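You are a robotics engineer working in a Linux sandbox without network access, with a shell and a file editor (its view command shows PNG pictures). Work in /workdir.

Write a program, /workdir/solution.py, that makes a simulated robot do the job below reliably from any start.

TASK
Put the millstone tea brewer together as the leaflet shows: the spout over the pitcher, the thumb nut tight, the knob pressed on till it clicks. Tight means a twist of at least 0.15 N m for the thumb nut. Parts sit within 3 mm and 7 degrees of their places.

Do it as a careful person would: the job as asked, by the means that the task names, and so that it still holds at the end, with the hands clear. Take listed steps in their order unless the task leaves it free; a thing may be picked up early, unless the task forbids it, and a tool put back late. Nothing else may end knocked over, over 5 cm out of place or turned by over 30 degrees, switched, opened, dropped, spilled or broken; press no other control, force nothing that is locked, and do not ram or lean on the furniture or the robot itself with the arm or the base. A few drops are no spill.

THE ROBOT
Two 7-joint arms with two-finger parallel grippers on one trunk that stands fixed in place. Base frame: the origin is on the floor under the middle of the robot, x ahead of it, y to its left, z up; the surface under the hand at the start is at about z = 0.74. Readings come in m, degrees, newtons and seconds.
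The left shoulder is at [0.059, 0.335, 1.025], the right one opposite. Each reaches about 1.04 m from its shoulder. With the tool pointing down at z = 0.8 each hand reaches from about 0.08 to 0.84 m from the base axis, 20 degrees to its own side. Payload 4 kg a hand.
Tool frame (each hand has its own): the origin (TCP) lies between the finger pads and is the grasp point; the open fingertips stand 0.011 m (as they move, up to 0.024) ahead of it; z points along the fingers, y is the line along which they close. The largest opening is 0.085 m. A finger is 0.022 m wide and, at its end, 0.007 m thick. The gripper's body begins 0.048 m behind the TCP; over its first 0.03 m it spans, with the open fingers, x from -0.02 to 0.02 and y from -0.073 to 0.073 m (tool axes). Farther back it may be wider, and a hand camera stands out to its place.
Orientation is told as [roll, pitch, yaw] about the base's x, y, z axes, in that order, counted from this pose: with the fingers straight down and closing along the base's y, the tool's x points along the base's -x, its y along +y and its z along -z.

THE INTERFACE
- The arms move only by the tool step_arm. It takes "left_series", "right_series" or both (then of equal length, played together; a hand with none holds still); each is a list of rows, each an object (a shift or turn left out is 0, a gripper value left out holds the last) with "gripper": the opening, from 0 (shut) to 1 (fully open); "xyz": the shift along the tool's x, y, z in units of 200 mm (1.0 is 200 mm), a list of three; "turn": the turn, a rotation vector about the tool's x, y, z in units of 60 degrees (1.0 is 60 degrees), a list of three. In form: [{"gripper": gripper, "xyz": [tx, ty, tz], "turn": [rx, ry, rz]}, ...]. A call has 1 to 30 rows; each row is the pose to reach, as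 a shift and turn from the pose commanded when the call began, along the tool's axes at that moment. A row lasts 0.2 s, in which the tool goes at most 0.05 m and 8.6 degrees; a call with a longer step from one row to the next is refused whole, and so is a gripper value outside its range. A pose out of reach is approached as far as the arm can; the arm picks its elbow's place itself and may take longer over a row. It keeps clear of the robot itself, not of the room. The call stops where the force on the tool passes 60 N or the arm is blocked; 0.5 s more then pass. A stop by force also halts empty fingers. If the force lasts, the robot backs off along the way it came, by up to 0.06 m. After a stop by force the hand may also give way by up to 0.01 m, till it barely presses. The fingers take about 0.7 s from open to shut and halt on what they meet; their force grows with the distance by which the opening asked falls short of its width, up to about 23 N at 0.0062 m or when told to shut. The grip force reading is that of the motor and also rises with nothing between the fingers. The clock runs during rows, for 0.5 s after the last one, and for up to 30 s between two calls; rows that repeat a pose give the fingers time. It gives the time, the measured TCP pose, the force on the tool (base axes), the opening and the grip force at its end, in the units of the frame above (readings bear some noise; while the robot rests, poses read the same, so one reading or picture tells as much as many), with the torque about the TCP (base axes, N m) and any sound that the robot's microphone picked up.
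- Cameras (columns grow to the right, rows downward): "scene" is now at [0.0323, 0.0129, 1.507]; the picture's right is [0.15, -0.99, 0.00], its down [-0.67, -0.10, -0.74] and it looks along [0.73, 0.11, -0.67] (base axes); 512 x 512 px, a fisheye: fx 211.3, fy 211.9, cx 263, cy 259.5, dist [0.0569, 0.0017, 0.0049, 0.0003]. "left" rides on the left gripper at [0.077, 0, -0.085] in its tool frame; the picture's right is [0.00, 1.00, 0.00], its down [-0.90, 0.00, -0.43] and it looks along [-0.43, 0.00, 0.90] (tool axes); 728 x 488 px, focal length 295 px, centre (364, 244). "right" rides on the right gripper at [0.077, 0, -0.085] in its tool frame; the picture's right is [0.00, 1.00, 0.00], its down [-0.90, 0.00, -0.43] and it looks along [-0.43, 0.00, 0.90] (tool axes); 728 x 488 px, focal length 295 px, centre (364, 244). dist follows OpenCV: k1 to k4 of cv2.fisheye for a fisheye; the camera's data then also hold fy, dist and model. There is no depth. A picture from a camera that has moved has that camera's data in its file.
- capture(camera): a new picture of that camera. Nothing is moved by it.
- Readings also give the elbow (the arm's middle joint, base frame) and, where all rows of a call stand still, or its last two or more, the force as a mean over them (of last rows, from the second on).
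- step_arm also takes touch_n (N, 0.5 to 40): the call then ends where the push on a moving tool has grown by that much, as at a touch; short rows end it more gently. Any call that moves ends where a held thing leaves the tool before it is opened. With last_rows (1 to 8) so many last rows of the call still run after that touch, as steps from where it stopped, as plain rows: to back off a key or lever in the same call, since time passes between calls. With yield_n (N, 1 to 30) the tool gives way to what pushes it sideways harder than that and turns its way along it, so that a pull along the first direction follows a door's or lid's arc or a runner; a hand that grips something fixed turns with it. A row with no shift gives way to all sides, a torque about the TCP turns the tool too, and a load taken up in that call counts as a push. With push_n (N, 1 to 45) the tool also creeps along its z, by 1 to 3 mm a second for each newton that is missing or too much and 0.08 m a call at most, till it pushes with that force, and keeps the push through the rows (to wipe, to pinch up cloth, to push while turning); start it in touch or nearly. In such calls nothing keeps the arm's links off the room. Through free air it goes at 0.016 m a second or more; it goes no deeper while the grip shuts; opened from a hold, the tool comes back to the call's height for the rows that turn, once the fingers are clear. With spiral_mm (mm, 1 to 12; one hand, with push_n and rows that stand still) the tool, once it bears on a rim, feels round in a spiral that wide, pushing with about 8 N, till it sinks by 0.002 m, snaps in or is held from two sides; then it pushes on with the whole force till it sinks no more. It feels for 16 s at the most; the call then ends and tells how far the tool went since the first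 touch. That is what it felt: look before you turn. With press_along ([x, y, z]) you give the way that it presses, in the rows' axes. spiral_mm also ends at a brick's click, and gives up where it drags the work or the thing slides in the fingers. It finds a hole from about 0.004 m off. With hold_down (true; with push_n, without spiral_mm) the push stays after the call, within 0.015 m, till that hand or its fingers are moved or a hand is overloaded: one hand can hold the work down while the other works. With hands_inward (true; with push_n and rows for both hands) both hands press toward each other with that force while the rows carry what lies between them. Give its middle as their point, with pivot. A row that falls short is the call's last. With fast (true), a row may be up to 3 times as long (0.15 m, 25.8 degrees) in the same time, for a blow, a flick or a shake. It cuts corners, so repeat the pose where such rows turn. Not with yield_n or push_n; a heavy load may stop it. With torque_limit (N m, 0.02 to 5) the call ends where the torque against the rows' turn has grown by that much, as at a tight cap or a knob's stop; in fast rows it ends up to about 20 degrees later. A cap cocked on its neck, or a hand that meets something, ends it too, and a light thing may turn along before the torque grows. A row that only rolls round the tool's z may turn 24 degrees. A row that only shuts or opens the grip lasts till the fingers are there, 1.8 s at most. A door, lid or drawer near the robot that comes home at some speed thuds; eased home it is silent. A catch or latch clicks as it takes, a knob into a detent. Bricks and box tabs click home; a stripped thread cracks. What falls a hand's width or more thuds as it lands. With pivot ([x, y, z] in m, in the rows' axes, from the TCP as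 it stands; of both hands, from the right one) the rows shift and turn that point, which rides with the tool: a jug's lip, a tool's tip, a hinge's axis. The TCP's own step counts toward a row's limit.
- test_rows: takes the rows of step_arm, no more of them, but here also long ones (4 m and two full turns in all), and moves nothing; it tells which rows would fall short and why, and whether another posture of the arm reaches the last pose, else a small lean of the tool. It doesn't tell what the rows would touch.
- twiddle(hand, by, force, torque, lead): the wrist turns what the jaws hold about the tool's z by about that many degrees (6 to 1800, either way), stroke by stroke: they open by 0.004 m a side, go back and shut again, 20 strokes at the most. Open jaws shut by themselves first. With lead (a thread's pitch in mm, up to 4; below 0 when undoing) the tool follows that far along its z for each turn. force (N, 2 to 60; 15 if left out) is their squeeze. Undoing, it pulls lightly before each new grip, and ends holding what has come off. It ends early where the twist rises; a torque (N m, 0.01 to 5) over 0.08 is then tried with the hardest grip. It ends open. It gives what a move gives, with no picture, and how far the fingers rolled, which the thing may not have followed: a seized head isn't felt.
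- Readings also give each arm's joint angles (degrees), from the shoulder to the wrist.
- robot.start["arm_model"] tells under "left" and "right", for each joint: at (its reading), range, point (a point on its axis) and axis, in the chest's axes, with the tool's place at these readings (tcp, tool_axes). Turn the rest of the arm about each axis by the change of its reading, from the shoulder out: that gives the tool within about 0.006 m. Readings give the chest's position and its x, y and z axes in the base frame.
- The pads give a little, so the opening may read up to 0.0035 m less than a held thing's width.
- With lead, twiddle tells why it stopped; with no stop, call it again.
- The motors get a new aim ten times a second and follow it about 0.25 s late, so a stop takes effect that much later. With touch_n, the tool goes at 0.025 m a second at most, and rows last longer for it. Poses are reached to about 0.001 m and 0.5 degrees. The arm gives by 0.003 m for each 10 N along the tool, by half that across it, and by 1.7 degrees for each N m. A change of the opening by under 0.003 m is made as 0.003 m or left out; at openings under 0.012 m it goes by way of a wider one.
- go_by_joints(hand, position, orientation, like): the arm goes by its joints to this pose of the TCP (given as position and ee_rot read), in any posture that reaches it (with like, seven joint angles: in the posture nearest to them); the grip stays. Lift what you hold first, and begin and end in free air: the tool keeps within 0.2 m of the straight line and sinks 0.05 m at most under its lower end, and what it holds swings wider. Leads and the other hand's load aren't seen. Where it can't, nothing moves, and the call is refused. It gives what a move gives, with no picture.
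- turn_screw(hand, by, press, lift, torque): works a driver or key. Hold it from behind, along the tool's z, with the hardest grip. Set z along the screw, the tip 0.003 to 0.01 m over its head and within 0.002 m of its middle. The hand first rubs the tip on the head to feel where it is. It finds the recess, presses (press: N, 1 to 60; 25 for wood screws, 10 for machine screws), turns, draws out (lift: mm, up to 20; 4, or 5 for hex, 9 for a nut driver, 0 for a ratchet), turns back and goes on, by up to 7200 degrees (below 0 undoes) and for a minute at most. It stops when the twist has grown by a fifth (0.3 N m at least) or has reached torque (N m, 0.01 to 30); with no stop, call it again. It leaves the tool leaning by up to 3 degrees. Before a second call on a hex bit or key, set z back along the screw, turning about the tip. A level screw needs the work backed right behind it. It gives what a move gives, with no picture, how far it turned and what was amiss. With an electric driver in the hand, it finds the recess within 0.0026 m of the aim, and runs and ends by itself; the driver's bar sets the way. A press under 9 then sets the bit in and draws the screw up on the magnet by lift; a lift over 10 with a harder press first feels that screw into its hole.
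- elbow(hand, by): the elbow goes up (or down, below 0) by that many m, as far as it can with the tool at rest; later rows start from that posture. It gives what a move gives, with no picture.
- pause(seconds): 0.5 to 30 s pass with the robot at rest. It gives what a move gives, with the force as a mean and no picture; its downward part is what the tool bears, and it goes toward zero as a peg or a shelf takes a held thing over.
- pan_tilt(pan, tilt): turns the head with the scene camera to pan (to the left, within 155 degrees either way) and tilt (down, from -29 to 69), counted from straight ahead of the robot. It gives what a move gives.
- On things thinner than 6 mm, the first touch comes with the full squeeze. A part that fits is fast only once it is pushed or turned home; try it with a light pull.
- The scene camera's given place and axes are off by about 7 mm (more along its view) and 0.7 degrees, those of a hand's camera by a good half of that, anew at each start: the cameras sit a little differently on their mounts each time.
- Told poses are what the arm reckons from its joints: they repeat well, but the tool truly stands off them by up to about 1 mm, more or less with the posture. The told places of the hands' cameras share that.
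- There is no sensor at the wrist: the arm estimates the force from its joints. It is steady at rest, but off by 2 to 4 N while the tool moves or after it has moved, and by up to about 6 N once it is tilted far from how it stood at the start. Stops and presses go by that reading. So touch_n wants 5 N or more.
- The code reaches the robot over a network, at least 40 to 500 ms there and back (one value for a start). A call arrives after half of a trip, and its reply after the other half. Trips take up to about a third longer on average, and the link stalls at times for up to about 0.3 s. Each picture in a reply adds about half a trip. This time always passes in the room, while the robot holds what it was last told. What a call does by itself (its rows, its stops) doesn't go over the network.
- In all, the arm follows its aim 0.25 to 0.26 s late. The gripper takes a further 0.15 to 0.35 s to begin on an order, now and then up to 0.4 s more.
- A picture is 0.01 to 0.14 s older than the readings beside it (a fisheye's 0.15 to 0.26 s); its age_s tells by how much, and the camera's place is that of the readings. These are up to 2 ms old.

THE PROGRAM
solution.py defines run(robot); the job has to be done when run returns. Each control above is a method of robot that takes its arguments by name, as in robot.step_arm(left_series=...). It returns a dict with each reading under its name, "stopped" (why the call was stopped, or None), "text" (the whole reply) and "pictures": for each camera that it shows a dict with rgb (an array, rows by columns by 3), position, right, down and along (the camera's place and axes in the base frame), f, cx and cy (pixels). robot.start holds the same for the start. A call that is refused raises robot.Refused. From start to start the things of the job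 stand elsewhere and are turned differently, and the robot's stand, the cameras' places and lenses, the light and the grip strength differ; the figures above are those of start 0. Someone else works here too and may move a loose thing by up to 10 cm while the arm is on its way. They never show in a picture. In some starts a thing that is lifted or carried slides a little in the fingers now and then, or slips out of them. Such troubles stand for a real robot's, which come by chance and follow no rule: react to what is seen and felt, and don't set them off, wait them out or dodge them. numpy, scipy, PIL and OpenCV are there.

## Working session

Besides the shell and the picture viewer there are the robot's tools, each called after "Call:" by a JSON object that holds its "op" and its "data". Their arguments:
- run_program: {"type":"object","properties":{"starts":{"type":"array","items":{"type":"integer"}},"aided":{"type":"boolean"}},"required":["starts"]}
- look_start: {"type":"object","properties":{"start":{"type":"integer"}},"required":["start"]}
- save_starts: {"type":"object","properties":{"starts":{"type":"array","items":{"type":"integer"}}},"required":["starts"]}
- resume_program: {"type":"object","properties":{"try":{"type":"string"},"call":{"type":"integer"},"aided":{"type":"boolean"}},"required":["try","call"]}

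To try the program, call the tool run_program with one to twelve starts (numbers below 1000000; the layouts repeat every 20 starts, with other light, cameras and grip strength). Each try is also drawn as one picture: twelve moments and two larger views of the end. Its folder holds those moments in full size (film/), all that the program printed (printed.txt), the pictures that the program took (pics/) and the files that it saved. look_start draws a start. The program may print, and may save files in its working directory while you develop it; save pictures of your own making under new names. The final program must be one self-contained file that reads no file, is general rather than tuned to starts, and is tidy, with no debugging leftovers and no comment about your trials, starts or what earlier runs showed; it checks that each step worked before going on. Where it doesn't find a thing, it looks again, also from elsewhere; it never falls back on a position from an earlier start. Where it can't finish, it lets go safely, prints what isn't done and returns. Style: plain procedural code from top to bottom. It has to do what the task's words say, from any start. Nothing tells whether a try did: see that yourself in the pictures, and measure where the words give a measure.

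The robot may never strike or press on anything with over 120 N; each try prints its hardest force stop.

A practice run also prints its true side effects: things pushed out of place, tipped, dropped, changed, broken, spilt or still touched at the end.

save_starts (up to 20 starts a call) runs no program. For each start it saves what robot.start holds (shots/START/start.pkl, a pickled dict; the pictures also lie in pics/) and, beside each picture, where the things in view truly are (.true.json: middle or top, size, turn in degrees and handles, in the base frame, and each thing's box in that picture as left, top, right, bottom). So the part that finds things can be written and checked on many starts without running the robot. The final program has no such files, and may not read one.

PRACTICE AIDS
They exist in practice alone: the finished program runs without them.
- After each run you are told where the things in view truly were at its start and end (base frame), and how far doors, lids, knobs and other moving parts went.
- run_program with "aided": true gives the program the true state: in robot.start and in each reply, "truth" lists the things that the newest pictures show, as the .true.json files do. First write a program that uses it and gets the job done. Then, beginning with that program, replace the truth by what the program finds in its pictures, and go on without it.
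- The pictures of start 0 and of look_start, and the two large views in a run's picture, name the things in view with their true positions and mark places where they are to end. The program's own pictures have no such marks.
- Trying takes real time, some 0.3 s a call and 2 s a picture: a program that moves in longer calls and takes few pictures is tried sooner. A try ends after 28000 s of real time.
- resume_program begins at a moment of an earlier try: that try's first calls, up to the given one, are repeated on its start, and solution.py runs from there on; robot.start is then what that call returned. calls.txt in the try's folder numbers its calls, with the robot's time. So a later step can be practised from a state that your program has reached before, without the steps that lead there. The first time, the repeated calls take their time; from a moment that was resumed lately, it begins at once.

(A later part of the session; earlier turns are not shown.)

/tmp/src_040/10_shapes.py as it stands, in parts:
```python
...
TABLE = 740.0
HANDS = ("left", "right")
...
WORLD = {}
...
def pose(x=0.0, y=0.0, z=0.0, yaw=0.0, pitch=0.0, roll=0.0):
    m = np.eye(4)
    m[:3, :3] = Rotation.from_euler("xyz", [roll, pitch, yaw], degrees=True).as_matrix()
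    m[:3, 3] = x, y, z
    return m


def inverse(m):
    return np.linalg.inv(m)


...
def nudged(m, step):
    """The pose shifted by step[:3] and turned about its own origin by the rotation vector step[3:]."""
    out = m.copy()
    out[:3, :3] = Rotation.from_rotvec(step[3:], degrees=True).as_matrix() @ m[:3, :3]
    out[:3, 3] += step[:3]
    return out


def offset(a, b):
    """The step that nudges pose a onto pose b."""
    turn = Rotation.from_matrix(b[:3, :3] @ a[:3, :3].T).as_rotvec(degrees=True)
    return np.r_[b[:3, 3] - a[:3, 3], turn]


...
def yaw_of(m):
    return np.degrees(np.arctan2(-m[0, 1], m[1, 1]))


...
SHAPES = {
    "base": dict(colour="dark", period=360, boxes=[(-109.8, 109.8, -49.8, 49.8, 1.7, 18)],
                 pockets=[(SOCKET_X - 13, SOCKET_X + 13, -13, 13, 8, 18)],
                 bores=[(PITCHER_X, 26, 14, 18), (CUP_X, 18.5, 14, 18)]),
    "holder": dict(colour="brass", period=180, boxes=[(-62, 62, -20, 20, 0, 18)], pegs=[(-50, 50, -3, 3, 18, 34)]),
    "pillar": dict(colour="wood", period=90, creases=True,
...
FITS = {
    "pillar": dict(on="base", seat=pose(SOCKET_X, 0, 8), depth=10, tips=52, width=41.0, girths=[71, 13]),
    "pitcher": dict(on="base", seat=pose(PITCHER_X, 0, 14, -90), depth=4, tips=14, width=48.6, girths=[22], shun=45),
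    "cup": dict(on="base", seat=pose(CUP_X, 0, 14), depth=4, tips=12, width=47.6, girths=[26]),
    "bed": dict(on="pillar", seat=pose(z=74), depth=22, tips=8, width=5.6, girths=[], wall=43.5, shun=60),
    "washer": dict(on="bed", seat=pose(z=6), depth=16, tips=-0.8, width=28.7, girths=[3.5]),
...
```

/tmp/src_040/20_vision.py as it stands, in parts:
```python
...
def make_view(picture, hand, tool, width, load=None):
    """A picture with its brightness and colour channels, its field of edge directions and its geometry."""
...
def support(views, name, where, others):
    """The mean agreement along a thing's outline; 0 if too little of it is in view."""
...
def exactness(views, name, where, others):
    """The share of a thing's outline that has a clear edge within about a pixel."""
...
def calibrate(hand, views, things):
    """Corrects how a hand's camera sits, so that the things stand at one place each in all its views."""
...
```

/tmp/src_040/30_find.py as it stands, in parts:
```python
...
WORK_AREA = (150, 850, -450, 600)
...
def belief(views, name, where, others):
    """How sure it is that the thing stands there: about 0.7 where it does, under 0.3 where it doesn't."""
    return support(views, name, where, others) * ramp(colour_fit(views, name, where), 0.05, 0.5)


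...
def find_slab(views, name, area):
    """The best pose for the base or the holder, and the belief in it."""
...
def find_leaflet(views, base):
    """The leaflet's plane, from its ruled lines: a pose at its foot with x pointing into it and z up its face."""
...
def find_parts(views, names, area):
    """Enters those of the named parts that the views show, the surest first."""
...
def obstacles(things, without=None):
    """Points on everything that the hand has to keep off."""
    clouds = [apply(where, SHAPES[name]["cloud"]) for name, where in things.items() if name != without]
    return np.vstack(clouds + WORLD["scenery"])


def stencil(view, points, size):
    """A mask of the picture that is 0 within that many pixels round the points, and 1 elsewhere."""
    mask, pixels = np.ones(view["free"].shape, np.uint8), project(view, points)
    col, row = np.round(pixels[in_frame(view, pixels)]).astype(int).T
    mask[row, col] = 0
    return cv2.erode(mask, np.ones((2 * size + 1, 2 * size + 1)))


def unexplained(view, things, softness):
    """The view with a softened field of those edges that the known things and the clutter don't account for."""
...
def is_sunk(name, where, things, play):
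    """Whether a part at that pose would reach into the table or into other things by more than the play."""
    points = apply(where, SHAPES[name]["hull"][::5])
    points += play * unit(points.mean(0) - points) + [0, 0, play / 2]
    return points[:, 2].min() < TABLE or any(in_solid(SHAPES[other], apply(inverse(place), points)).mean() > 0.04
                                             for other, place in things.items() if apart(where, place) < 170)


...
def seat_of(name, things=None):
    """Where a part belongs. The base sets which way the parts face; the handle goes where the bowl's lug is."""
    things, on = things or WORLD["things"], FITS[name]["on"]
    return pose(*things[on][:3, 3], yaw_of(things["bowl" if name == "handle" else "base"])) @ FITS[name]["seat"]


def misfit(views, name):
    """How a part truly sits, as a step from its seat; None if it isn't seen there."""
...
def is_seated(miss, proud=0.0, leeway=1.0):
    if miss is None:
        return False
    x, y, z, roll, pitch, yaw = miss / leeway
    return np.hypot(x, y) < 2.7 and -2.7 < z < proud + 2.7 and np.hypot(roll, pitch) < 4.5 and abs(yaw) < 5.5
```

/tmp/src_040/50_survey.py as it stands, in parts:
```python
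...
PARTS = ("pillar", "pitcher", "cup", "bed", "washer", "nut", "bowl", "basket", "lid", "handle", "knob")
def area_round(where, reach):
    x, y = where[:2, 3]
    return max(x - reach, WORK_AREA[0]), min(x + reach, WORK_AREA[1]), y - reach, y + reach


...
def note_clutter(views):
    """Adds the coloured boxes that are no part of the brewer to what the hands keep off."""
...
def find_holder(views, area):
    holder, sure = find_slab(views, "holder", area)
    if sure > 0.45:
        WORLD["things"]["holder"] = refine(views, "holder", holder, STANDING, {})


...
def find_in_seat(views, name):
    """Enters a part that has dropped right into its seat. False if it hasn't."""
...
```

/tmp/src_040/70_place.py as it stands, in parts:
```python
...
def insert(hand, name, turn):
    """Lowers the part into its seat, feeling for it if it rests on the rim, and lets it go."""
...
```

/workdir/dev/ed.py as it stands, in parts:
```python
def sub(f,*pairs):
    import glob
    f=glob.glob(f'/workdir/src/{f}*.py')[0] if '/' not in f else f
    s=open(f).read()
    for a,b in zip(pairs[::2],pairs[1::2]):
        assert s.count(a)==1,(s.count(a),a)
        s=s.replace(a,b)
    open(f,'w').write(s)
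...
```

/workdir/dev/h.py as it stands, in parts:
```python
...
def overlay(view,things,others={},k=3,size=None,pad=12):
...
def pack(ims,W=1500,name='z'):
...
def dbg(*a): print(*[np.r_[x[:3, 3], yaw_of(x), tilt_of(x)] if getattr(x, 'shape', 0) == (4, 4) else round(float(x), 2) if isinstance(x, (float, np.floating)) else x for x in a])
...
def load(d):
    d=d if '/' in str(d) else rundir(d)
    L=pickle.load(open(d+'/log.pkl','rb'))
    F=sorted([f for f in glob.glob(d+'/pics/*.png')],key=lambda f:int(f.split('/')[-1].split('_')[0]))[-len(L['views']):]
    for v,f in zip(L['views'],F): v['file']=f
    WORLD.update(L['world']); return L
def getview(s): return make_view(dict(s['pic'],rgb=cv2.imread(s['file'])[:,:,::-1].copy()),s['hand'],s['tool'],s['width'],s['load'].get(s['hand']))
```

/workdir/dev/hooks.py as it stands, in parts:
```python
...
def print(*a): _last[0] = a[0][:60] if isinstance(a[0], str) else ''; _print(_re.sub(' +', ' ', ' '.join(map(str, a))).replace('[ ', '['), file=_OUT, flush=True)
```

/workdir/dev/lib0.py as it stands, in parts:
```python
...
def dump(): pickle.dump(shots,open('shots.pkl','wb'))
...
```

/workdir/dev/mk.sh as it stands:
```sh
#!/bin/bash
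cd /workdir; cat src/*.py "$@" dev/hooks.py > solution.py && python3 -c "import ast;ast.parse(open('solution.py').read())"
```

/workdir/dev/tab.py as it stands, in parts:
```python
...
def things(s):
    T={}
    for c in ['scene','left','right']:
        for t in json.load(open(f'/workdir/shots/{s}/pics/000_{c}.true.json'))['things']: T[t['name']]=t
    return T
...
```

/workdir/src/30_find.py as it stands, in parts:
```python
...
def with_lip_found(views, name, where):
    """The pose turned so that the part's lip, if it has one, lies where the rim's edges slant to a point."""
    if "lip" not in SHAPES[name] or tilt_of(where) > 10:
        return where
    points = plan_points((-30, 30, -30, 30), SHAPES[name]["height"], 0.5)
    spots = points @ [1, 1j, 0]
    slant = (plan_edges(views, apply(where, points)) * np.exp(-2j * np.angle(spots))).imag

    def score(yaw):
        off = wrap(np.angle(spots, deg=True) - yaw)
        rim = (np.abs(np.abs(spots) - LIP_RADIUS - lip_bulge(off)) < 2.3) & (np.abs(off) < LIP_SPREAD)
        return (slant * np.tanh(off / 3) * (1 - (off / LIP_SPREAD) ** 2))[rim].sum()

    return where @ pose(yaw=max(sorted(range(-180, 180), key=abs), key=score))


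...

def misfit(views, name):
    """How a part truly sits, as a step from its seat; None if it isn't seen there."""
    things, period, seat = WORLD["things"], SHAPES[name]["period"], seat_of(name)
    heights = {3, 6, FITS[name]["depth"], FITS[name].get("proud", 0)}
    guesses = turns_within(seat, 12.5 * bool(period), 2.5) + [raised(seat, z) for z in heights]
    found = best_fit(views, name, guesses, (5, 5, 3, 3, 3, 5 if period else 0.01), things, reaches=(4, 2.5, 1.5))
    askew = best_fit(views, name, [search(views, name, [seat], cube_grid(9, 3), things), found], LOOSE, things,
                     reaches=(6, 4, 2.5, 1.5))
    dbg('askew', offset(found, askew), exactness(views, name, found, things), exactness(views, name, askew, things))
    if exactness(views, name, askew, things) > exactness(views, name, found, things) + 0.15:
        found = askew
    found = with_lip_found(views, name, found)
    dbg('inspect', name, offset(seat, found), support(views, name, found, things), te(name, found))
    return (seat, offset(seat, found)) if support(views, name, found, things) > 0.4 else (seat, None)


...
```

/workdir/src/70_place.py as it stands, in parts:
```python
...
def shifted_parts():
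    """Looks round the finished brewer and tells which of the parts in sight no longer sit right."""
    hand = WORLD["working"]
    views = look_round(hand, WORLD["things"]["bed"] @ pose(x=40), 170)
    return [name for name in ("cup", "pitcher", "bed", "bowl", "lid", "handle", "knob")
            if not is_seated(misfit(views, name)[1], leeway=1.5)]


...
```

View /workdir/pics/z.png

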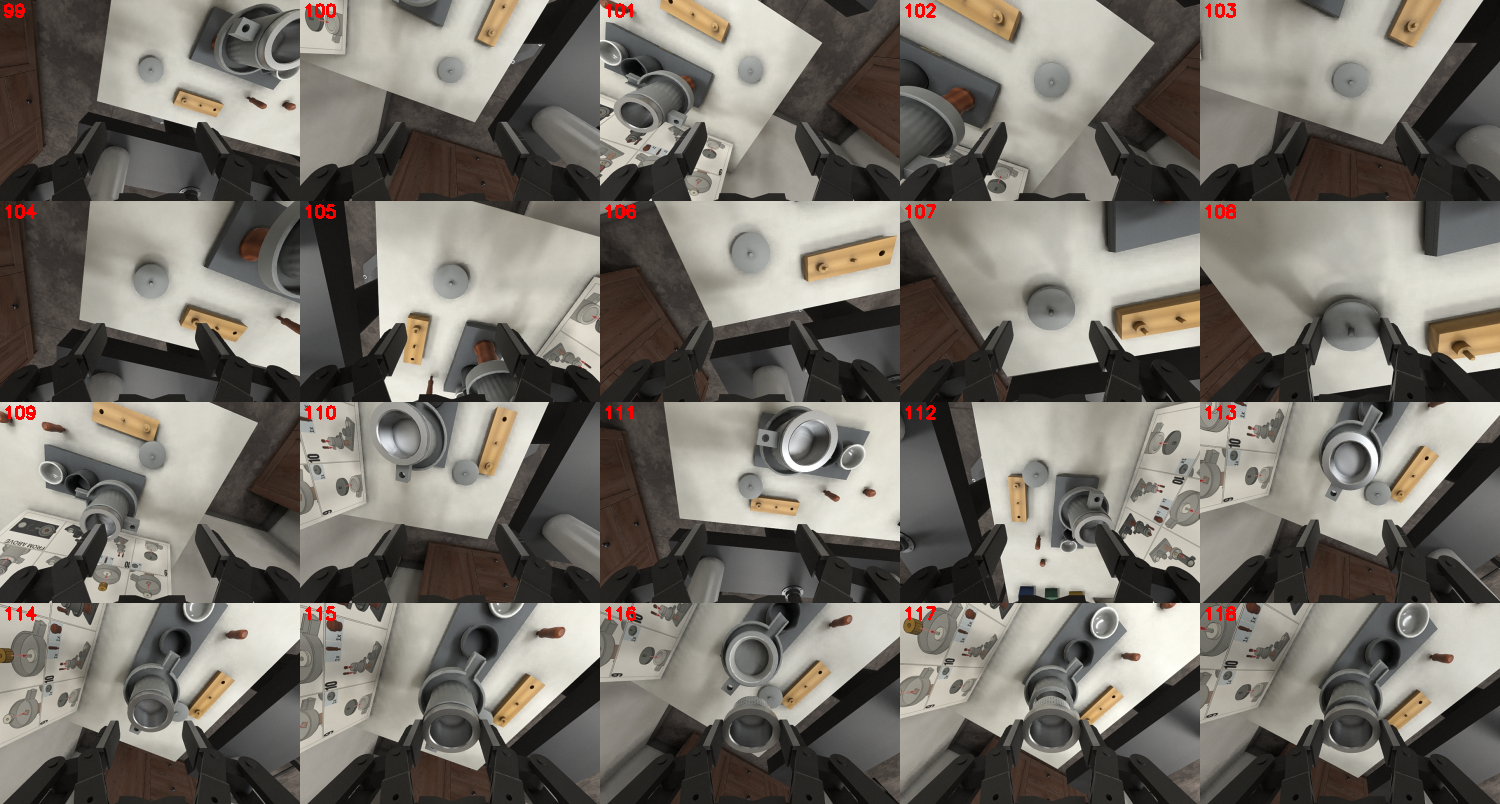

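```bash
cd /workdir; sed -n '/^SHAPES/,/^WORLD/p' src/10_shapes.py | head -150; grep -n "def lose" -A14 src/40_motion.py; grep -n "def note_fall" -A14 src/40_motion.py; cat dev/drop_main.py
```

```text
SHAPES = {
    "base": dict(colour="dark", period=360, boxes=[(-109.8, 109.8, -49.8, 49.8, 1.7, 18)],
                 pockets=[(SOCKET_X - 13, SOCKET_X + 13, -13, 13, 8, 18)],
                 bores=[(PITCHER_X, 26, 14, 18), (CUP_X, 18.5, 14, 18)]),
    "holder": dict(colour="brass", period=180, boxes=[(-62, 62, -20, 20, 0, 18)], pegs=[(-50, 50, -3, 3, 18, 34)]),
    "pillar": dict(colour="wood", period=90, creases=True,
                   profile=[(0, 10), (21, 10), (21, 15), (17, 22), (18.7, 41), (17.1, 62), (21, 68),
                            (21, 74), (2.9, 74), (2.9, 94.8), (1.9, 96), (0, 96)],
                   boxes=[(-12, 12, -12, 12, 0, 11), (-8, 8, -8, 8, 74, 78.5)]),
    "pitcher": dict(colour="dark", period=360, lip=True,
                    profile=[(0, 0), (22, 0), (24, 2), (25.2, 9), (25.4, 20), (24.4, 35), (23.9, 42), (24.7, 48),
                             (22, 48), (22, 4), (0, 4)]),
    "cup": dict(colour="white", period=0,
                profile=[(0, 0), (12.5, 0), (13, 2), (17, 4), (20.7, 9), (22, 15), (22, 21), (24, 26.3),
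                         (22.8, 28), (20.5, 27), (19, 20), (18, 11), (11, 5), (0, 5)]),
    "bed": dict(colour="grey", period=360,
                profile=[(0, 0), (44.5, 0.6), (45.5, 4), (45.4, 20), (41.9, 19.6), (41.5, 6.2), (0, 6.2)],
                boxes=[(43, 69.6, -8.8, 8.8, 3, 6), (43, 67.8, -8.8, -6.2, 5, 13), (43, 67.8, 6.2, 8.8, 5, 13)],
                pockets=[(-8.3, 8.3, -8.3, 8.3, 0, 6.2), (40, 46, -6, 6, 6, 20.1), (40, 46, -8, 8, 13.1, 20.1)]),
    "washer": dict(colour="white", period=0, ends_alike=True,
                   profile=[(3.4, 0), (14.4, 0), (14.5, 4.3), (3.4, 5.1)]),
    "nut": dict(colour="brass", period=0, ends_alike=True,
                profile=[(3.2, 0), (12.9, 0.8), (12.9, 12.9), (3.2, 13.2)]),
    "bowl": dict(colour="grey", period=360,
                 profile=[(0, 22), (16, 22), (16, 0), (30, 0.4), (29.8, 61.6), (25.3, 62), (24, 60.3), (24, 27),
                          (0, 27)],
                 boxes=[(27, 53, -8, 8, 39, 53.7)], bores=[(LUG_X, 3.8, 39, 53.7)]),
    "basket": dict(colour="grey", period=0,
                   profile=[(0, 0), (22, 0), (23, 2.5), (23, 28.3), (28.3, 28.3), (28.1, 37.1), (21, 37), (21, 2),
                            (0, 2)]),
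    "lid": dict(colour="grey", period=0,
                profile=[(0, 0), (19.5, 0), (19.5, 7.5), (29, 7.5), (29, 15.2), (3, 16.5), (2.9, 24), (0, 24)]),
    "handle": dict(colour="wood", period=0,
                   profile=[(0, 0), (3.2, 0.4), (3.3, 13.7), (6.7, 13.7), (6.7, 17), (5.9, 20.5), (7.4, 43), (7, 50),
                            (4.2, 53.3), (0, 53.3)]),
    "knob": dict(colour="wood", period=0,
                 profile=[(0, 9), (3.3, 9), (3.3, 0), (7.7, 0), (7.7, 6), (10, 11.5), (9.9, 15.7), (6.9, 20),
                          (0, 20)]),
}
LIP_RADIUS, LIP_SPREAD = 23.4, 28.0
RASTER = 8

# For each part: what it goes on, its seat there, how deep it enters, how high on it the fingertips go,
# and its width between the pads. "girths" are the heights at which leaning fingers can take it, "wall" is
# the radius of a wall that it is taken by, "shun" the angle that the pads keep from its lip, spout or lug,
# "proud" how high it rests before it is screwed or pressed home, and "short" how high it is let go where a push
# would rock the brewer.
FITS = {
    "pillar": dict(on="base", seat=pose(SOCKET_X, 0, 8), depth=10, tips=52, width=41.0, girths=[71, 13]),
    "pitcher": dict(on="base", seat=pose(PITCHER_X, 0, 14, -90), depth=4, tips=14, width=48.6, girths=[22], shun=45),
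    "cup": dict(on="base", seat=pose(CUP_X, 0, 14), depth=4, tips=12, width=47.6, girths=[26]),
    "bed": dict(on="pillar", seat=pose(z=74), depth=22, tips=8, width=5.6, girths=[], wall=43.5, shun=60),
    "washer": dict(on="bed", seat=pose(z=6), depth=16, tips=-0.8, width=28.7, girths=[3.5]),
    "nut": dict(on="washer", seat=pose(z=5), depth=11, tips=2, width=25.7, girths=[9], proud=6.1),
    "bowl": dict(on="nut", seat=pose(z=-5, yaw=180), depth=18, tips=36, width=59.7, girths=[42, 26, 12], shun=50),
    "basket": dict(on="bowl", seat=pose(z=34), depth=28, tips=29.3, width=56.2, girths=[33]),
    "lid": dict(on="basket", seat=pose(z=30), depth=7.5, tips=8.5, width=57.5, girths=[11.5]),
    "handle": dict(on="bowl", seat=pose(LUG_X, 0, 40), depth=13.7, tips=32, width=14.2, girths=[43], short=0.5),
    "knob": dict(on="lid", seat=pose(z=16), depth=8, tips=6, width=19.6, girths=[13.5], proud=1.2),
}


def in_box(x, y, z, box):
    return (x >= box[0]) & (x <= box[1]) & (y >= box[2]) & (y <= box[3]) & (z >= box[4]) & (z <= box[5])


def in_solid(shape, points):
    solid = np.zeros(points.shape[:-1], bool)
    x, y, z = np.ascontiguousarray(np.moveaxis(points, -1, 0), np.float32)
    if "section" in shape:
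        rows, cols = shape["section"].shape
        row = np.clip(np.floor(z * RASTER).astype(int) + 1, 0, rows - 1)
        solid = shape["section"][row, np.minimum((np.hypot(x, y) * RASTER).astype(int), cols - 1)]
    for box in shape.get("boxes", ()):
        solid |= in_box(x, y, z, box)
    for box in shape.get("pockets", ()):
        solid &= ~in_box(x, y, z, box)
    for centre, radius, low, high in shape.get("bores", ()):
        solid &= ~((np.hypot(x - centre, y) < radius) & (z >= low) & (z <= high))
    return solid


def circle(radius, z, x=0.0):
    """Points and tangents round a level circle."""
    a = np.linspace(0, 2 * np.pi, 4 * int(max(5, radius)), endpoint=False)
    return np.c_[x + radius * np.cos(a), radius * np.sin(a), z + 0 * a, -np.sin(a), np.cos(a), 0 * a]


def corners(box):
    return np.array([(x, y, z) for x in box[0:2] for y in box[2:4] for z in box[4:6]], float)


def line(a, b):
    """Points and tangents along a straight edge, short of its ends."""
    length = np.linalg.norm(b - a)
    count = int(np.clip(length, 1, 50))
    points = a + np.linspace(0, 1, count + 2)[1:-1, None] * (b - a)
    return np.c_[points, np.tile((b - a) / length, (count, 1))]


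def plan_points(area, z, step):
    x, y = np.meshgrid(np.arange(area[0], area[1], step), np.arange(area[2], area[3], step))
    return np.dstack([x, y, np.full(x.shape, z)])


def box_edges(box):
    c = corners(box)
    return [line(c[i], c[i | bit]) for i in range(8) for bit in (1, 2, 4) if not i & bit]


def facings(profile):
    """For each stretch of a profile, the angle of its normal above the level (radians)."""
    out, up = np.diff(profile, axis=0).T
    return np.arctan2(-out, up)


def flank(profile):
    """Samples (r, z, normal r, normal z) of a turned surface."""
    samples = []
    for a, b, facing in zip(profile, profile[1:], facings(profile)):
        count = int(np.ceil(np.linalg.norm(b - a) / 1.5))
        samples += [(*(a + (b - a) * (k + 0.5) / count), np.cos(facing), np.sin(facing)) for k in range(count)]
    return np.array(samples)


def soft_bends(profile):
    """Points round the soft bends of a turned surface, their tangents, and the normals on either side."""
    rows = [np.zeros((0, 12))]
    for (r, z), before, after in zip(profile[1:], facings(profile), facings(profile)[1:]):
        if 0 < after - before < 0.6:
            ring = circle(r, z)
            sides = [ring[:, :3] * [1, 1, 0] * np.cos(t) / r + [0, 0, np.sin(t)] for t in (before, after)]
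            rows.append(np.hstack([ring, *sides]))
    return np.hsplit(np.vstack(rows), 4)


def lip_bulge(angle):
    return 3.7 * np.clip(1 - np.abs(angle) / LIP_SPREAD, 0, 1) ** 1.5


def drawn_out(points):
    """The points with the top rim drawn out to a pouring lip on the +x side."""
    bulge = lip_bulge(np.angle(points @ [1, 1j, 0], deg=True)) * (points[:, 2] > points[:, 2].max() - 1)
    return points + bulge[:, None] * unit(points * [1, 1, 0])


def prepare_shape(shape):
    """Adds the section, the flank, the sharp convex edges and the bounds to a shape."""
    edges = [e for box in shape.get("boxes", []) + shape.get("pockets", []) for e in box_edges(box)]
    edges += [circle(r, z, x) for x, r, *heights in shape.get("bores", ()) for z in heights]
48:def lose(name, fallen=False):
49-    """Notes that a part has to be looked for, and whether it may have tumbled."""
50-    WORLD["lost"][name] = WORLD["things"].pop(name), fallen
51-
52-
53-def note_fall(hand):
54-    name = WORLD["load"][hand]["name"]
55-    WORLD["lost"][name] = held_pose(hand), True
56-    del WORLD["load"][hand]
57-
58-
59-def upright(x, y, z, yaw):
60-    """The tool pose with the fingers straight down."""
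61-    return pose(x, y, z, yaw) @ DOWN
62-
53:def note_fall(hand):
54-    name = WORLD["load"][hand]["name"]
55-    WORLD["lost"][name] = held_pose(hand), True
56-    del WORLD["load"][hand]
57-
58-
59-def upright(x, y, z, yaw):
60-    """The tool pose with the fingers straight down."""
61-    return pose(x, y, z, yaw) @ DOWN
62-
63-
64-def look(hand):
65-    call("pause", seconds=0.5)
66-    picture = call("capture", camera=hand)["pictures"][hand]
67-    return make_view(picture, hand, tool_of(hand), width_of(hand), WORLD["load"].get(hand))


_follow = follow
_DROP = {}
def follow(hand, poses, openings=None, **options):
    load = WORLD["load"].get(hand)
    if "rng" not in _DROP:
        rng = _DROP["rng"] = np.random.default_rng(int(abs(sum(WORLD["robot"].start["left_position"]) * 1e4) + WORLD["robot"].start["pictures"]["left"]["rgb"].sum() // 100000))
        _DROP["todo"] = {n: rng.integers(1, 26) for n in rng.choice(DROP_PARTS, DROP_COUNT, replace=False)}
        dbg("DROPS", _DROP["todo"])
    if load and load["name"] in _DROP["todo"] and not openings and not options:
        name = load["name"]; k = _DROP["todo"][name]
        if k < len(poses) or any(f.name == "bring" for f in _tb.extract_stack()):
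            del _DROP["todo"][name]; k = min(k, len(poses) - 1)
            way = (poses + [poses[-1]] * 4)[:k + 3]
            if k > 18: _follow(hand, way[:k - 6]); way = way[k - 6:]; k = 6
            _follow(hand, way, [0] * k + [load["width"] + 9] * 3)
            dbg("DROPPED", name, held_pose(hand))
            if name == "bed" or held_pose(hand)[2, 3] > 0:
                r = call("pause", seconds=1.0); dbg("LIES", tr(name))
                t = _TRUTH.get(name)
                if t and t["foot_top_z"][1] * 1000 > tool_of(hand)[2, 3] - 26:
                    WORLD["shut"][hand] = False; note_fall(hand); raise Trouble(f"the {name} slipped from the fingers")
            return _follow(hand, [tool_of(hand)] * 2, [0, 0])
        _DROP["todo"][name] -= len(poses)
    return _follow(hand, poses, openings, **options)
DROP_PARTS, DROP_COUNT = PARTS, 3
```

```bash
cd /workdir; cat > dev/clean.py <<'EOF'
# helpers to replay the pictures of a run of the clean build
exec(open('/workdir/dev/h.py').read())
import json
def te(*a): return ''
CAM=np.eye(4); CAM[:3]=np.c_[[0,1,0],[-0.90,0,-0.43],[-0.43,0,0.90],[77,0,-85]]; CAM[:3,:3]=Rotation.from_matrix(CAM[:3,:3]).as_matrix()
def files(d):
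    F={int(f.split('/')[-1].split('_')[0]):f for f in glob.glob(d+'/pics/*.png')}
    return [F[k] for k in sorted(F) if k>0]
def cview(f,width=85):
    pic=json.load(open(f[:-4]+'.json')); pic['rgb']=cv2.imread(f)[:,:,::-1].copy()
    told=np.eye(4); told[:3]=np.c_[pic['right'],pic['down'],pic['along'],1000*np.array(pic['position'])]; told[:3,:3]=Rotation.from_matrix(told[:3,:3]).as_matrix()
    return make_view(pic,'left' if 'left' in f.split('/')[-1] else 'right',told@inverse(CAM),width)
def csurvey(d):
    F=files(d); V=[cview(f) for f in F[:9]]
    WORLD.update(mount={h:np.eye(4) for h in HANDS},calibrated=set(),things={},lost={},load={},scenery=[np.zeros((0,3))],done=[],working='left')
    base,_=find_slab(V[:3],'base',WORK_AREA); leaflet,_=find_leaflet(V[:3],base)
    WORLD.update(leaflet=leaflet,facing=pose(*base[:3,3],yaw_of(leaflet))); things=WORLD['things']={'base':base}
    calibrate('left',V[3:],things); views=V[3:]+V[1:3]; area=area_round(things['base'],400)
    find_holder(views,area); find_parts(views,PARTS,area); calibrate('left',views,things); note_clutter(views+V[:1])
    return F
EOF
cat > dev/t60.py <<'EOF'
exec(open('/workdir/dev/clean.py').read())
F=csurvey('runs/041_start203'); things=WORLD['things']
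for n in PARTS[:8]: things[n]=seat_of(n); WORLD['done'].append(n)
things.pop('lid')
for ids in range(98,102),range(109,113):
    V=[cview(F[i]) for i in ids]
    seat,miss=misfit(V,'lid')
    if miss is not None: print('belief',belief(V,'lid',nudged(seat,miss),things), 'exact',exactness(V,'lid',nudged(seat,miss),things), 'strange', belief([unexplained(v,things,2) for v in V],'lid',nudged(seat,miss),things), [is_sunk('lid',nudged(seat,miss),things,p) for p in (1,2,3,6)])
    print(find_in_seat(V,'lid')); things.pop('lid',None)
    find_parts(V,['lid'],area_round(things['pillar'],250)); dbg(things.pop('lid',None))
EOF
python3 dev/t60.py
```

```text
askew [-1.03  1.13 -7.86  1.89 -0.8   4.59] 0.35 0.39
inspect lid [ 1.38 -0.85 -1.01 -0.22 -0.3   0.  ] 0.4 
belief 0.40478697026436106 exact 0.34747953309829893 strange 0.052850067336512 [True, False, False, False]
askew [-1.03  1.13 -7.86  1.89 -0.8   4.59] 0.35 0.39
inspect lid [ 1.38 -0.85 -1.01 -0.22 -0.3   0.  ] 0.4 
False
[374.8  305.93 739.98   0.02   0.  ]
askew [  0.37   0.89 -10.82   4.66  -0.14  -0.06] 0.26 0.46
inspect lid [ 0.13  0.48 -9.96  3.81  0.98 -0.02] 0.63 
belief 0.6271308466437849 exact 0.45519021294562356 strange 0.06052586876946867 [True, True, True, True]
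askew [  0.37   0.89 -10.82   4.66  -0.14  -0.06] 0.26 0.46
inspect lid [ 0.13  0.48 -9.96  3.81  0.98 -0.02] 0.63 
True
[374.24 231.24 740.03  -1.99   0.  ]
```

```bash
cd /workdir; nproc; cat > dev/t61.py <<'EOF'
exec(open('/workdir/dev/h.py').read())
def te(*a): return ''
def dbg(*a): pass
cv2.setNumThreads(1)
def one(d):
    L=load(d); out=[]; groups=[]
    for i,s in enumerate(L['views']):
        if s['tag'].startswith('inspect') and 'view_from_above' in L['views'][i+1]['tag']: groups.append([s,L['views'][i+1]])
    for g in groups:
        s=g[0]; k=len(s['done'])
        if k>=11: continue
        name=PARTS[k]; V=[getview(x) for x in g]; WORLD['mount']=s['mount']; WORLD['done']=s['done']
        for n,present in ((name,1),)+(((PARTS[k+1],0),) if k<10 else ()):
            things=WORLD['things']=dict(s['things']); things.pop(n,None)
            seat,miss=misfit(V,n)
            if miss is None: out.append((n,present,None)); continue
            w=nudged(seat,miss)
            out.append((n,present,miss[2],support(V,n,w,things),belief(V,n,w,things),support([unexplained(v,things,1.2) for v in V],n,w,things),exactness(V,n,w,things),is_seated(miss,FITS[n].get('proud',0))))
    return out
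import multiprocessing as mp
R=sum(mp.Pool(4).map(one,sorted(glob.glob('runs/040_*'))+sorted(glob.glob('runs/038_*'))),[])
pickle.dump(R,open('/tmp/t61.pkl','wb'))
for n in PARTS:
  for p in 1,0:
    A=[r for r in R if r[0]==n and r[1]==p]; B=np.array([r[2:] for r in A if r[2] is not None],float)
    print(n,p,len(A),len(B),*((B.min(0),B.max(0),int(B[:,-1].sum())) if len(B) else ()))
EOF
time OMP_NUM_THREADS=1 python3 dev/t61.py
```

```text
2
pillar 1 24 24 [-0.69  0.64  0.64  0.42  0.48  1.  ] [1.2  0.81 0.81 0.56 0.7  1.  ] 24
pillar 0 0 0
pitcher 1 24 24 [-1.1   0.54  0.54  0.31  0.28  0.  ] [2.37 0.72 0.72 0.41 0.45 1.  ] 23
pitcher 0 24 2 [-10.54   0.44   0.44   0.01   0.39   0.  ] [-9.83  0.45  0.45  0.01  0.4   0.  ] 0
cup 1 24 24 [-0.38  0.84  0.38  0.48  0.45  1.  ] [1.24 0.91 0.8  0.54 0.61 1.  ] 24
cup 0 24 0
bed 1 24 24 [-0.52  0.77  0.77  0.41  0.54  1.  ] [0.86 0.84 0.84 0.48 0.69 1.  ] 24
bed 0 24 0
washer 1 24 24 [-1.2   0.82  0.82  0.56  0.59  1.  ] [0.23 0.88 0.88 0.63 0.73 1.  ] 24
washer 0 24 0
nut 1 48 48 [-1.42  0.83  0.83  0.38  0.52  1.  ] [6.65 0.9  0.9  0.56 0.74 1.  ] 48
nut 0 24 24 [-3.49  0.46  0.    0.1   0.27  0.  ] [1.1  0.65 0.   0.25 0.5  1.  ] 21
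bowl 1 24 24 [-0.49  0.73  0.73  0.4   0.54  1.  ] [0.87 0.86 0.86 0.51 0.67 1.  ] 24
bowl 0 48 0
basket 1 24 24 [-0.37  0.71  0.71  0.33  0.47  1.  ] [1.32 0.85 0.85 0.42 0.66 1.  ] 24
basket 0 24 16 [-0.92  0.4   0.4   0.11  0.2   0.  ] [3.19 0.54 0.54 0.22 0.37 1.  ] 14
lid 1 24 24 [-1.1   0.63  0.63  0.31  0.54  1.  ] [0.57 0.78 0.78 0.42 0.66 1.  ] 24
lid 0 24 20 [-11.25   0.5    0.5    0.06   0.34   0.  ] [-8.96  0.66  0.66  0.13  0.56  0.  ] 0
handle 1 24 24 [-0.84  0.62  0.62  0.31  0.41  1.  ] [2.04 0.81 0.81 0.5  0.57 1.  ] 24
handle 0 24 0
knob 1 57 57 [-0.25  0.6   0.6   0.36  0.44  1.  ] [2.38 0.84 0.84 0.63 0.68 1.  ] 57
knob 0 24 0
real	2m35.603s
user	5m6.036s
sys	0m1.604s
```

```bash
cd /workdir; cat > dev/t62.py <<'EOF'
exec(open('/workdir/dev/h.py').read())
def te(*a): return ''
def dbg(*a): pass
cv2.setNumThreads(1)
def one(d):
    L=load(d); out=[]
    g=L['views'][-4:]; s=g[0]
    V=[getview(x) for x in g]; WORLD['mount']=s['mount']; WORLD['done']=s['done']
    for n in ("cup", "pitcher", "bed", "bowl", "lid", "handle", "knob"):
        things=WORLD['things']=dict(s['things']); was=things.pop(n,None)
        seat,miss=misfit(V,n)
        if miss is None: out.append((n,1,None)); continue
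        w=nudged(seat,miss)
        out.append((n,1,miss[2],support(V,n,w,things),belief(V,n,w,things),support([unexplained(v,things,1.2) for v in V],n,w,things),np.hypot(*miss[:2]),np.hypot(*miss[3:5]),miss[5],offset(seat,was)[5]))
    return out
import multiprocessing as mp
R=sum(mp.Pool(2).map(one,sorted(glob.glob('runs/040_*'))+sorted(glob.glob('runs/038_*'))+sorted(glob.glob('runs/033_*'))),[])
for n in PARTS:
  for p in 1,:
    A=[r for r in R if r[0]==n and r[1]==p]; B=np.array([r[2:] for r in A if r[2] is not None],float)
    print(n,p,len(A),len(B),*((B.min(0),B.max(0)) if len(B) else ()))
print(np.array([r[-2:] for r in R if r[0]=='pitcher']).T)
EOF
time OMP_NUM_THREADS=1 python3 dev/t62.py
```

```text
pillar 1 0 0
pitcher 1 36 36 [-2.55  0.55  0.55  0.31  0.14  0.56 -3.11 -3.64] [2.61 0.72 0.72 0.41 2.84 3.82 5.63 6.  ]
cup 1 36 36 [-1.04  0.9   0.39  0.47  0.09  0.19 -0.   -0.17] [1.57 0.93 0.93 0.5  2.65 1.58 0.   0.25]
bed 1 36 36 [-0.13  0.68  0.68  0.41  0.08  0.33 -1.39 -1.22] [2.17 0.76 0.76 0.47 2.4  1.72 2.9  3.24]
washer 1 0 0
nut 1 0 0
bowl 1 36 36 [-1.24  0.67  0.67  0.36  0.13  0.18 -1.54 -1.05] [2.59 0.81 0.81 0.46 2.77 0.79 1.64 0.69]
basket 1 0 0
lid 1 36 36 [-1.73  0.69  0.69  0.22  0.1   0.09 -0.   -0.  ] [0.53 0.84 0.84 0.35 2.65 1.1  0.   0.  ]
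handle 1 36 36 [-1.71  0.63  0.63  0.45  0.08  0.05 -0.   -0.  ] [1.   0.77 0.77 0.57 1.38 1.01 0.   0.  ]
knob 1 36 36 [-1.36  0.66  0.66  0.49  0.2   0.32 -0.   -0.  ] [1.17 0.83 0.83 0.63 1.92 1.53 0.   0.  ]
[[-1.49  0.33 -1.6   2.19  3.98 -2.36 -3.11  1.04  3.51  1.6  -1.07  0.3  -3.04  1.2  -0.38 -1.06  3.54  5.63  1.11  3.95  0.71 -2.19 -1.14  1.47  1.91  4.35  0.36  3.82 -2.12  0.2  -1.83  2.32
  -2.71  2.62  4.36  3.84]
 [ 1.97  0.27  0.87  1.66  5.35 -3.64 -0.96  0.47  3.79  6.   -0.66  1.88  0.54  1.95  1.73  2.12 -0.54  4.2   1.35  4.79 -1.27  0.5   1.14  2.83  0.76  1.54  1.35  1.55  0.55  1.06 -0.1   3.39
  -1.3  -3.36 -0.72  2.12]]
real	2m49.443s
user	5m1.822s
sys	0m1.076s
```

```bash
cd /workdir; cat > dev/t63.py <<'EOF'
exec(open('/workdir/dev/clean.py').read())
F=csurvey('runs/041_start200'); things=WORLD['things']
for n in PARTS: things[n]=seat_of(n); WORLD['done'].append(n)
V=[cview(f) for f in F[-4:]]; print([v['hand'] for v in V])
if V[0]['hand']=='right': calibrate('right',V,things)
seat,miss=misfit(V,'pitcher')
pack([overlay(v,{'pitcher':nudged(seat,miss) if miss is not None else seat},things,size=360) for v in V])
EOF
python3 dev/t63.py
```

```text
['left', 'left', 'left', 'left']
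askew [ 0.13 -0.03 -0.64 -0.06  0.02 -4.86] 0.41 0.39
inspect pitcher [  1.05   0.52  -0.99   1.09  -1.77 -65.86] 0.64 
```

View /workdir/pics/z.png

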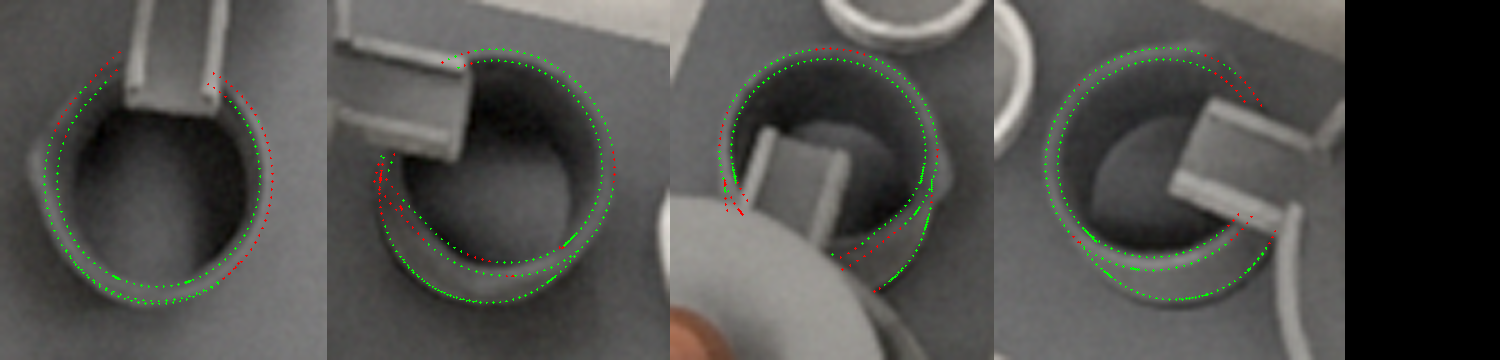

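```bash
cd /workdir; cat > /tmp/e.py <<'EOF'
import sys; sys.path.insert(0,'dev')
from ed import *
sub('30','''    spots = points @ [1, 1j, 0]
    slant =''','''    spots, cloud = points @ [1, 1j, 0], obstacles(WORLD["things"], name)
    overhang = cloud[cloud[:, 2] > where[2, 3] + SHAPES[name]["height"]]
    views = [dict(view, free=view["free"] * stencil(view, overhang, 4)) for view in views]
    slant =''',
'''def misfit(views, name):
    """How a part truly sits, as a step from its seat; None if it isn't seen there."""
    things, period, seat = WORLD["things"], SHAPES[name]["period"], seat_of(name)
''','''def misfit(views, name, sure=0.25):
    """How a part truly sits, as a step from its seat; None if the other parts account for the edges there."""
    things = {other: where for other, where in WORLD["things"].items() if other != name}
    period, seat = SHAPES[name]["period"], seat_of(name)
''',
'''    dbg('inspect', name, offset(seat, found), support(views, name, found, things), te(name, found))
    return (seat, offset(seat, found)) if support(views, name, found, things) > 0.4 else (seat, None)
''','''    own_edges = support([unexplained(view, things, 1.2) for view in views], name, found, things)
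    dbg('inspect', name, offset(seat, found), support(views, name, found, things), own_edges, te(name, found))
    return seat, offset(seat, found) if own_edges > sure and support(views, name, found, things) > 0.4 else None
''')
sub('70','misfit(views, name)[1], leeway','misfit(views, name, sure=0.15)[1], leeway')
EOF
python3 /tmp/e.py; python3 dev/t63.py; python3 dev/t60.py
cat > dev/t64.py <<'EOF'
exec(open('/workdir/dev/h.py').read())
def te(*a): return ''
def dbg(*a): pass
cv2.setNumThreads(1)
def one(d):
    try: L=load(d)
    except Exception: return []
    out=[]; i=0; S=L['views']
    while i<len(S):
        s=S[i]
        if s.get('tag','').endswith('look_over<look_round') and s['done'] and len(s['done'])<11 and abs(s['tool'][2,3]-TABLE-215)<45 and all(x['tag']==s['tag'] for x in S[i:i+4]):
            g=S[i:i+4]; i+=4; k=len(s['done'])
            V=[getview(x) for x in g]; WORLD['mount']=s['mount']; WORLD['done']=s['done']
            for n,present in (PARTS[k-1],1),(PARTS[k],0):
                things=WORLD['things']=dict(s['things']); things.pop(n,None)
                try: seat,miss=misfit(V,n,-1)
                except KeyError: continue
                dist=np.linalg.norm(np.mean([v['tool'][:2,3] for v in V],0)-seat[:2,3])
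                if miss is None: continue
                w=nudged(seat,miss)
                out.append((n,present,d[5:],i-4,np.array([dist,miss[2],support(V,n,w,things),belief(V,n,w,things),support([unexplained(v,things,1.2) for v in V],n,w,things)])))
        else: i+=1
    return out
import multiprocessing as mp
R=sum(mp.Pool(2).map(one,sorted(glob.glob('runs/03[4-9]_*'))),[])
pickle.dump(R,open('/tmp/t64.pkl','wb'))
for n in PARTS:
  for p in 1,0:
    A=sorted([r for r in R if r[0]==n and r[1]==p],key=lambda r:r[4][-1]*(1 if p else -1))
    for r in A[:2 if p else 3]: print(len(A),*r)
EOF
time OMP_NUM_THREADS=1 python3 dev/t64.py
```

```text
['left', 'left', 'left', 'left']
askew [ 0.13 -0.03 -0.64 -0.06  0.02 -4.86] 0.41 0.39
inspect pitcher [ 1.05  0.52 -0.99 -0.03 -1.97 -0.87] 0.65 0.32 
askew [-1.03  1.13 -7.86  1.89 -0.8   4.59] 0.35 0.39
inspect lid [ 1.38 -0.85 -1.01 -0.22 -0.3   0.  ] 0.4 0.05 
askew [-1.03  1.13 -7.86  1.89 -0.8   4.59] 0.35 0.39
inspect lid [ 1.38 -0.85 -1.01 -0.22 -0.3   0.  ] 0.4 0.05 
False
[374.8  305.93 739.98   0.02   0.  ]
askew [  0.37   0.89 -10.82   4.66  -0.14  -0.06] 0.26 0.46
inspect lid [ 0.13  0.48 -9.96  3.81  0.98 -0.02] 0.63 0.06 
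askew [  0.37   0.89 -10.82   4.66  -0.14  -0.06] 0.26 0.46
inspect lid [ 0.13  0.48 -9.96  3.81  0.98 -0.02] 0.63 0.06 
False
[374.24 231.24 740.03  -1.99   0.  ]
7 pillar 1 036_start44 32 [312.37   0.5    0.69   0.69   0.44]
7 pillar 1 036_start68 32 [130.62  -0.05   0.7    0.7    0.47]
6 pitcher 1 036_start44 52 [233.54   1.     0.61   0.61   0.31]
6 pitcher 1 038_start133 50 [229.06  -0.08   0.8    0.8    0.31]
7 cup 1 036_start68 59 [278.04   0.04   0.71   0.42   0.36]
7 cup 1 036_start46 36 [302.8    0.07   0.79   0.58   0.4 ]
5 bed 1 036_start44 91 [99.2   0.32  0.8   0.8   0.41]
5 bed 1 036_start43 46 [1.29 0.45 0.72 0.72 0.42]
7 washer 1 036_start81 155 [236.05   0.27   0.71   0.71   0.33]
7 washer 1 036_start81 113 [205.73  -0.2    0.61   0.61   0.35]
3 washer 0 036_start40 54 [1.44 0.63 0.89 0.89 0.64]
3 washer 0 036_start68 80 [0.52 0.35 0.9  0.9  0.64]
3 washer 0 036_start43 46 [1.41 0.78 0.89 0.89 0.63]
7 nut 1 036_start40 93 [261.01   2.94   0.79   0.    -0.  ]
7 nut 1 036_start46 94 [204.5   -0.73   0.81   0.81   0.22]
5 nut 0 036_start49 84 [1.51 5.38 0.87 0.87 0.5 ]
5 nut 0 036_start81 101 [204.67  -6.63   0.67   0.     0.18]
5 nut 0 036_start81 77 [66.24 -2.2   0.56  0.    0.12]
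4 bowl 1 036_start46 145 [249.72  -0.32   0.67   0.     0.17]
4 bowl 1 036_start46 137 [108.45   1.26   0.67   0.61   0.29]
9 basket 1 036_start43 109 [253.81  -0.36   0.7    0.7    0.19]
9 basket 1 038_start124 84 [263.72  -0.09   0.47   0.47   0.2 ]
1 basket 0 036_start46 137 [109.01  27.05   0.68   0.     0.14]
2 lid 1 036_start45 142 [257.57  -0.37   0.7    0.03   0.09]
2 lid 1 036_start45 130 [104.05   0.39   0.72   0.72   0.34]
4 lid 0 036_start51 127 [112.14 -10.16   0.61   0.61   0.17]
4 lid 0 036_start44 154 [  1.59 -10.06   0.54   0.54   0.12]
4 lid 0 036_start44 138 [77.66 -9.11  0.55  0.55  0.07]
1 handle 1 036_start46 231 [190.07  13.64   0.46   0.34   0.32]
2 knob 0 036_start46 231 [143.75   0.31   0.78   0.78   0.48]
2 knob 0 036_start46 243 [210.31   2.02   0.65   0.     0.09]
real	1m15.742s
user	2m18.694s
sys	0m1.014s
```

```bash
cd /workdir; sed 's/^DROP_PARTS, DROP_COUNT = .*/DROP_PARTS, DROP_COUNT = ("basket", "lid"), 2/' dev/drop_main.py > dev/drop2_main.py; dev/mk.sh dev/drop2_main.py; tail -2 solution.py
```

```text
_last = ['']
def print(*a): _last[0] = a[0][:60] if isinstance(a[0], str) else ''; _print(_re.sub(' +', ' ', ' '.join(map(str, a))).replace('[ ', '['), file=_OUT, flush=True)
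```

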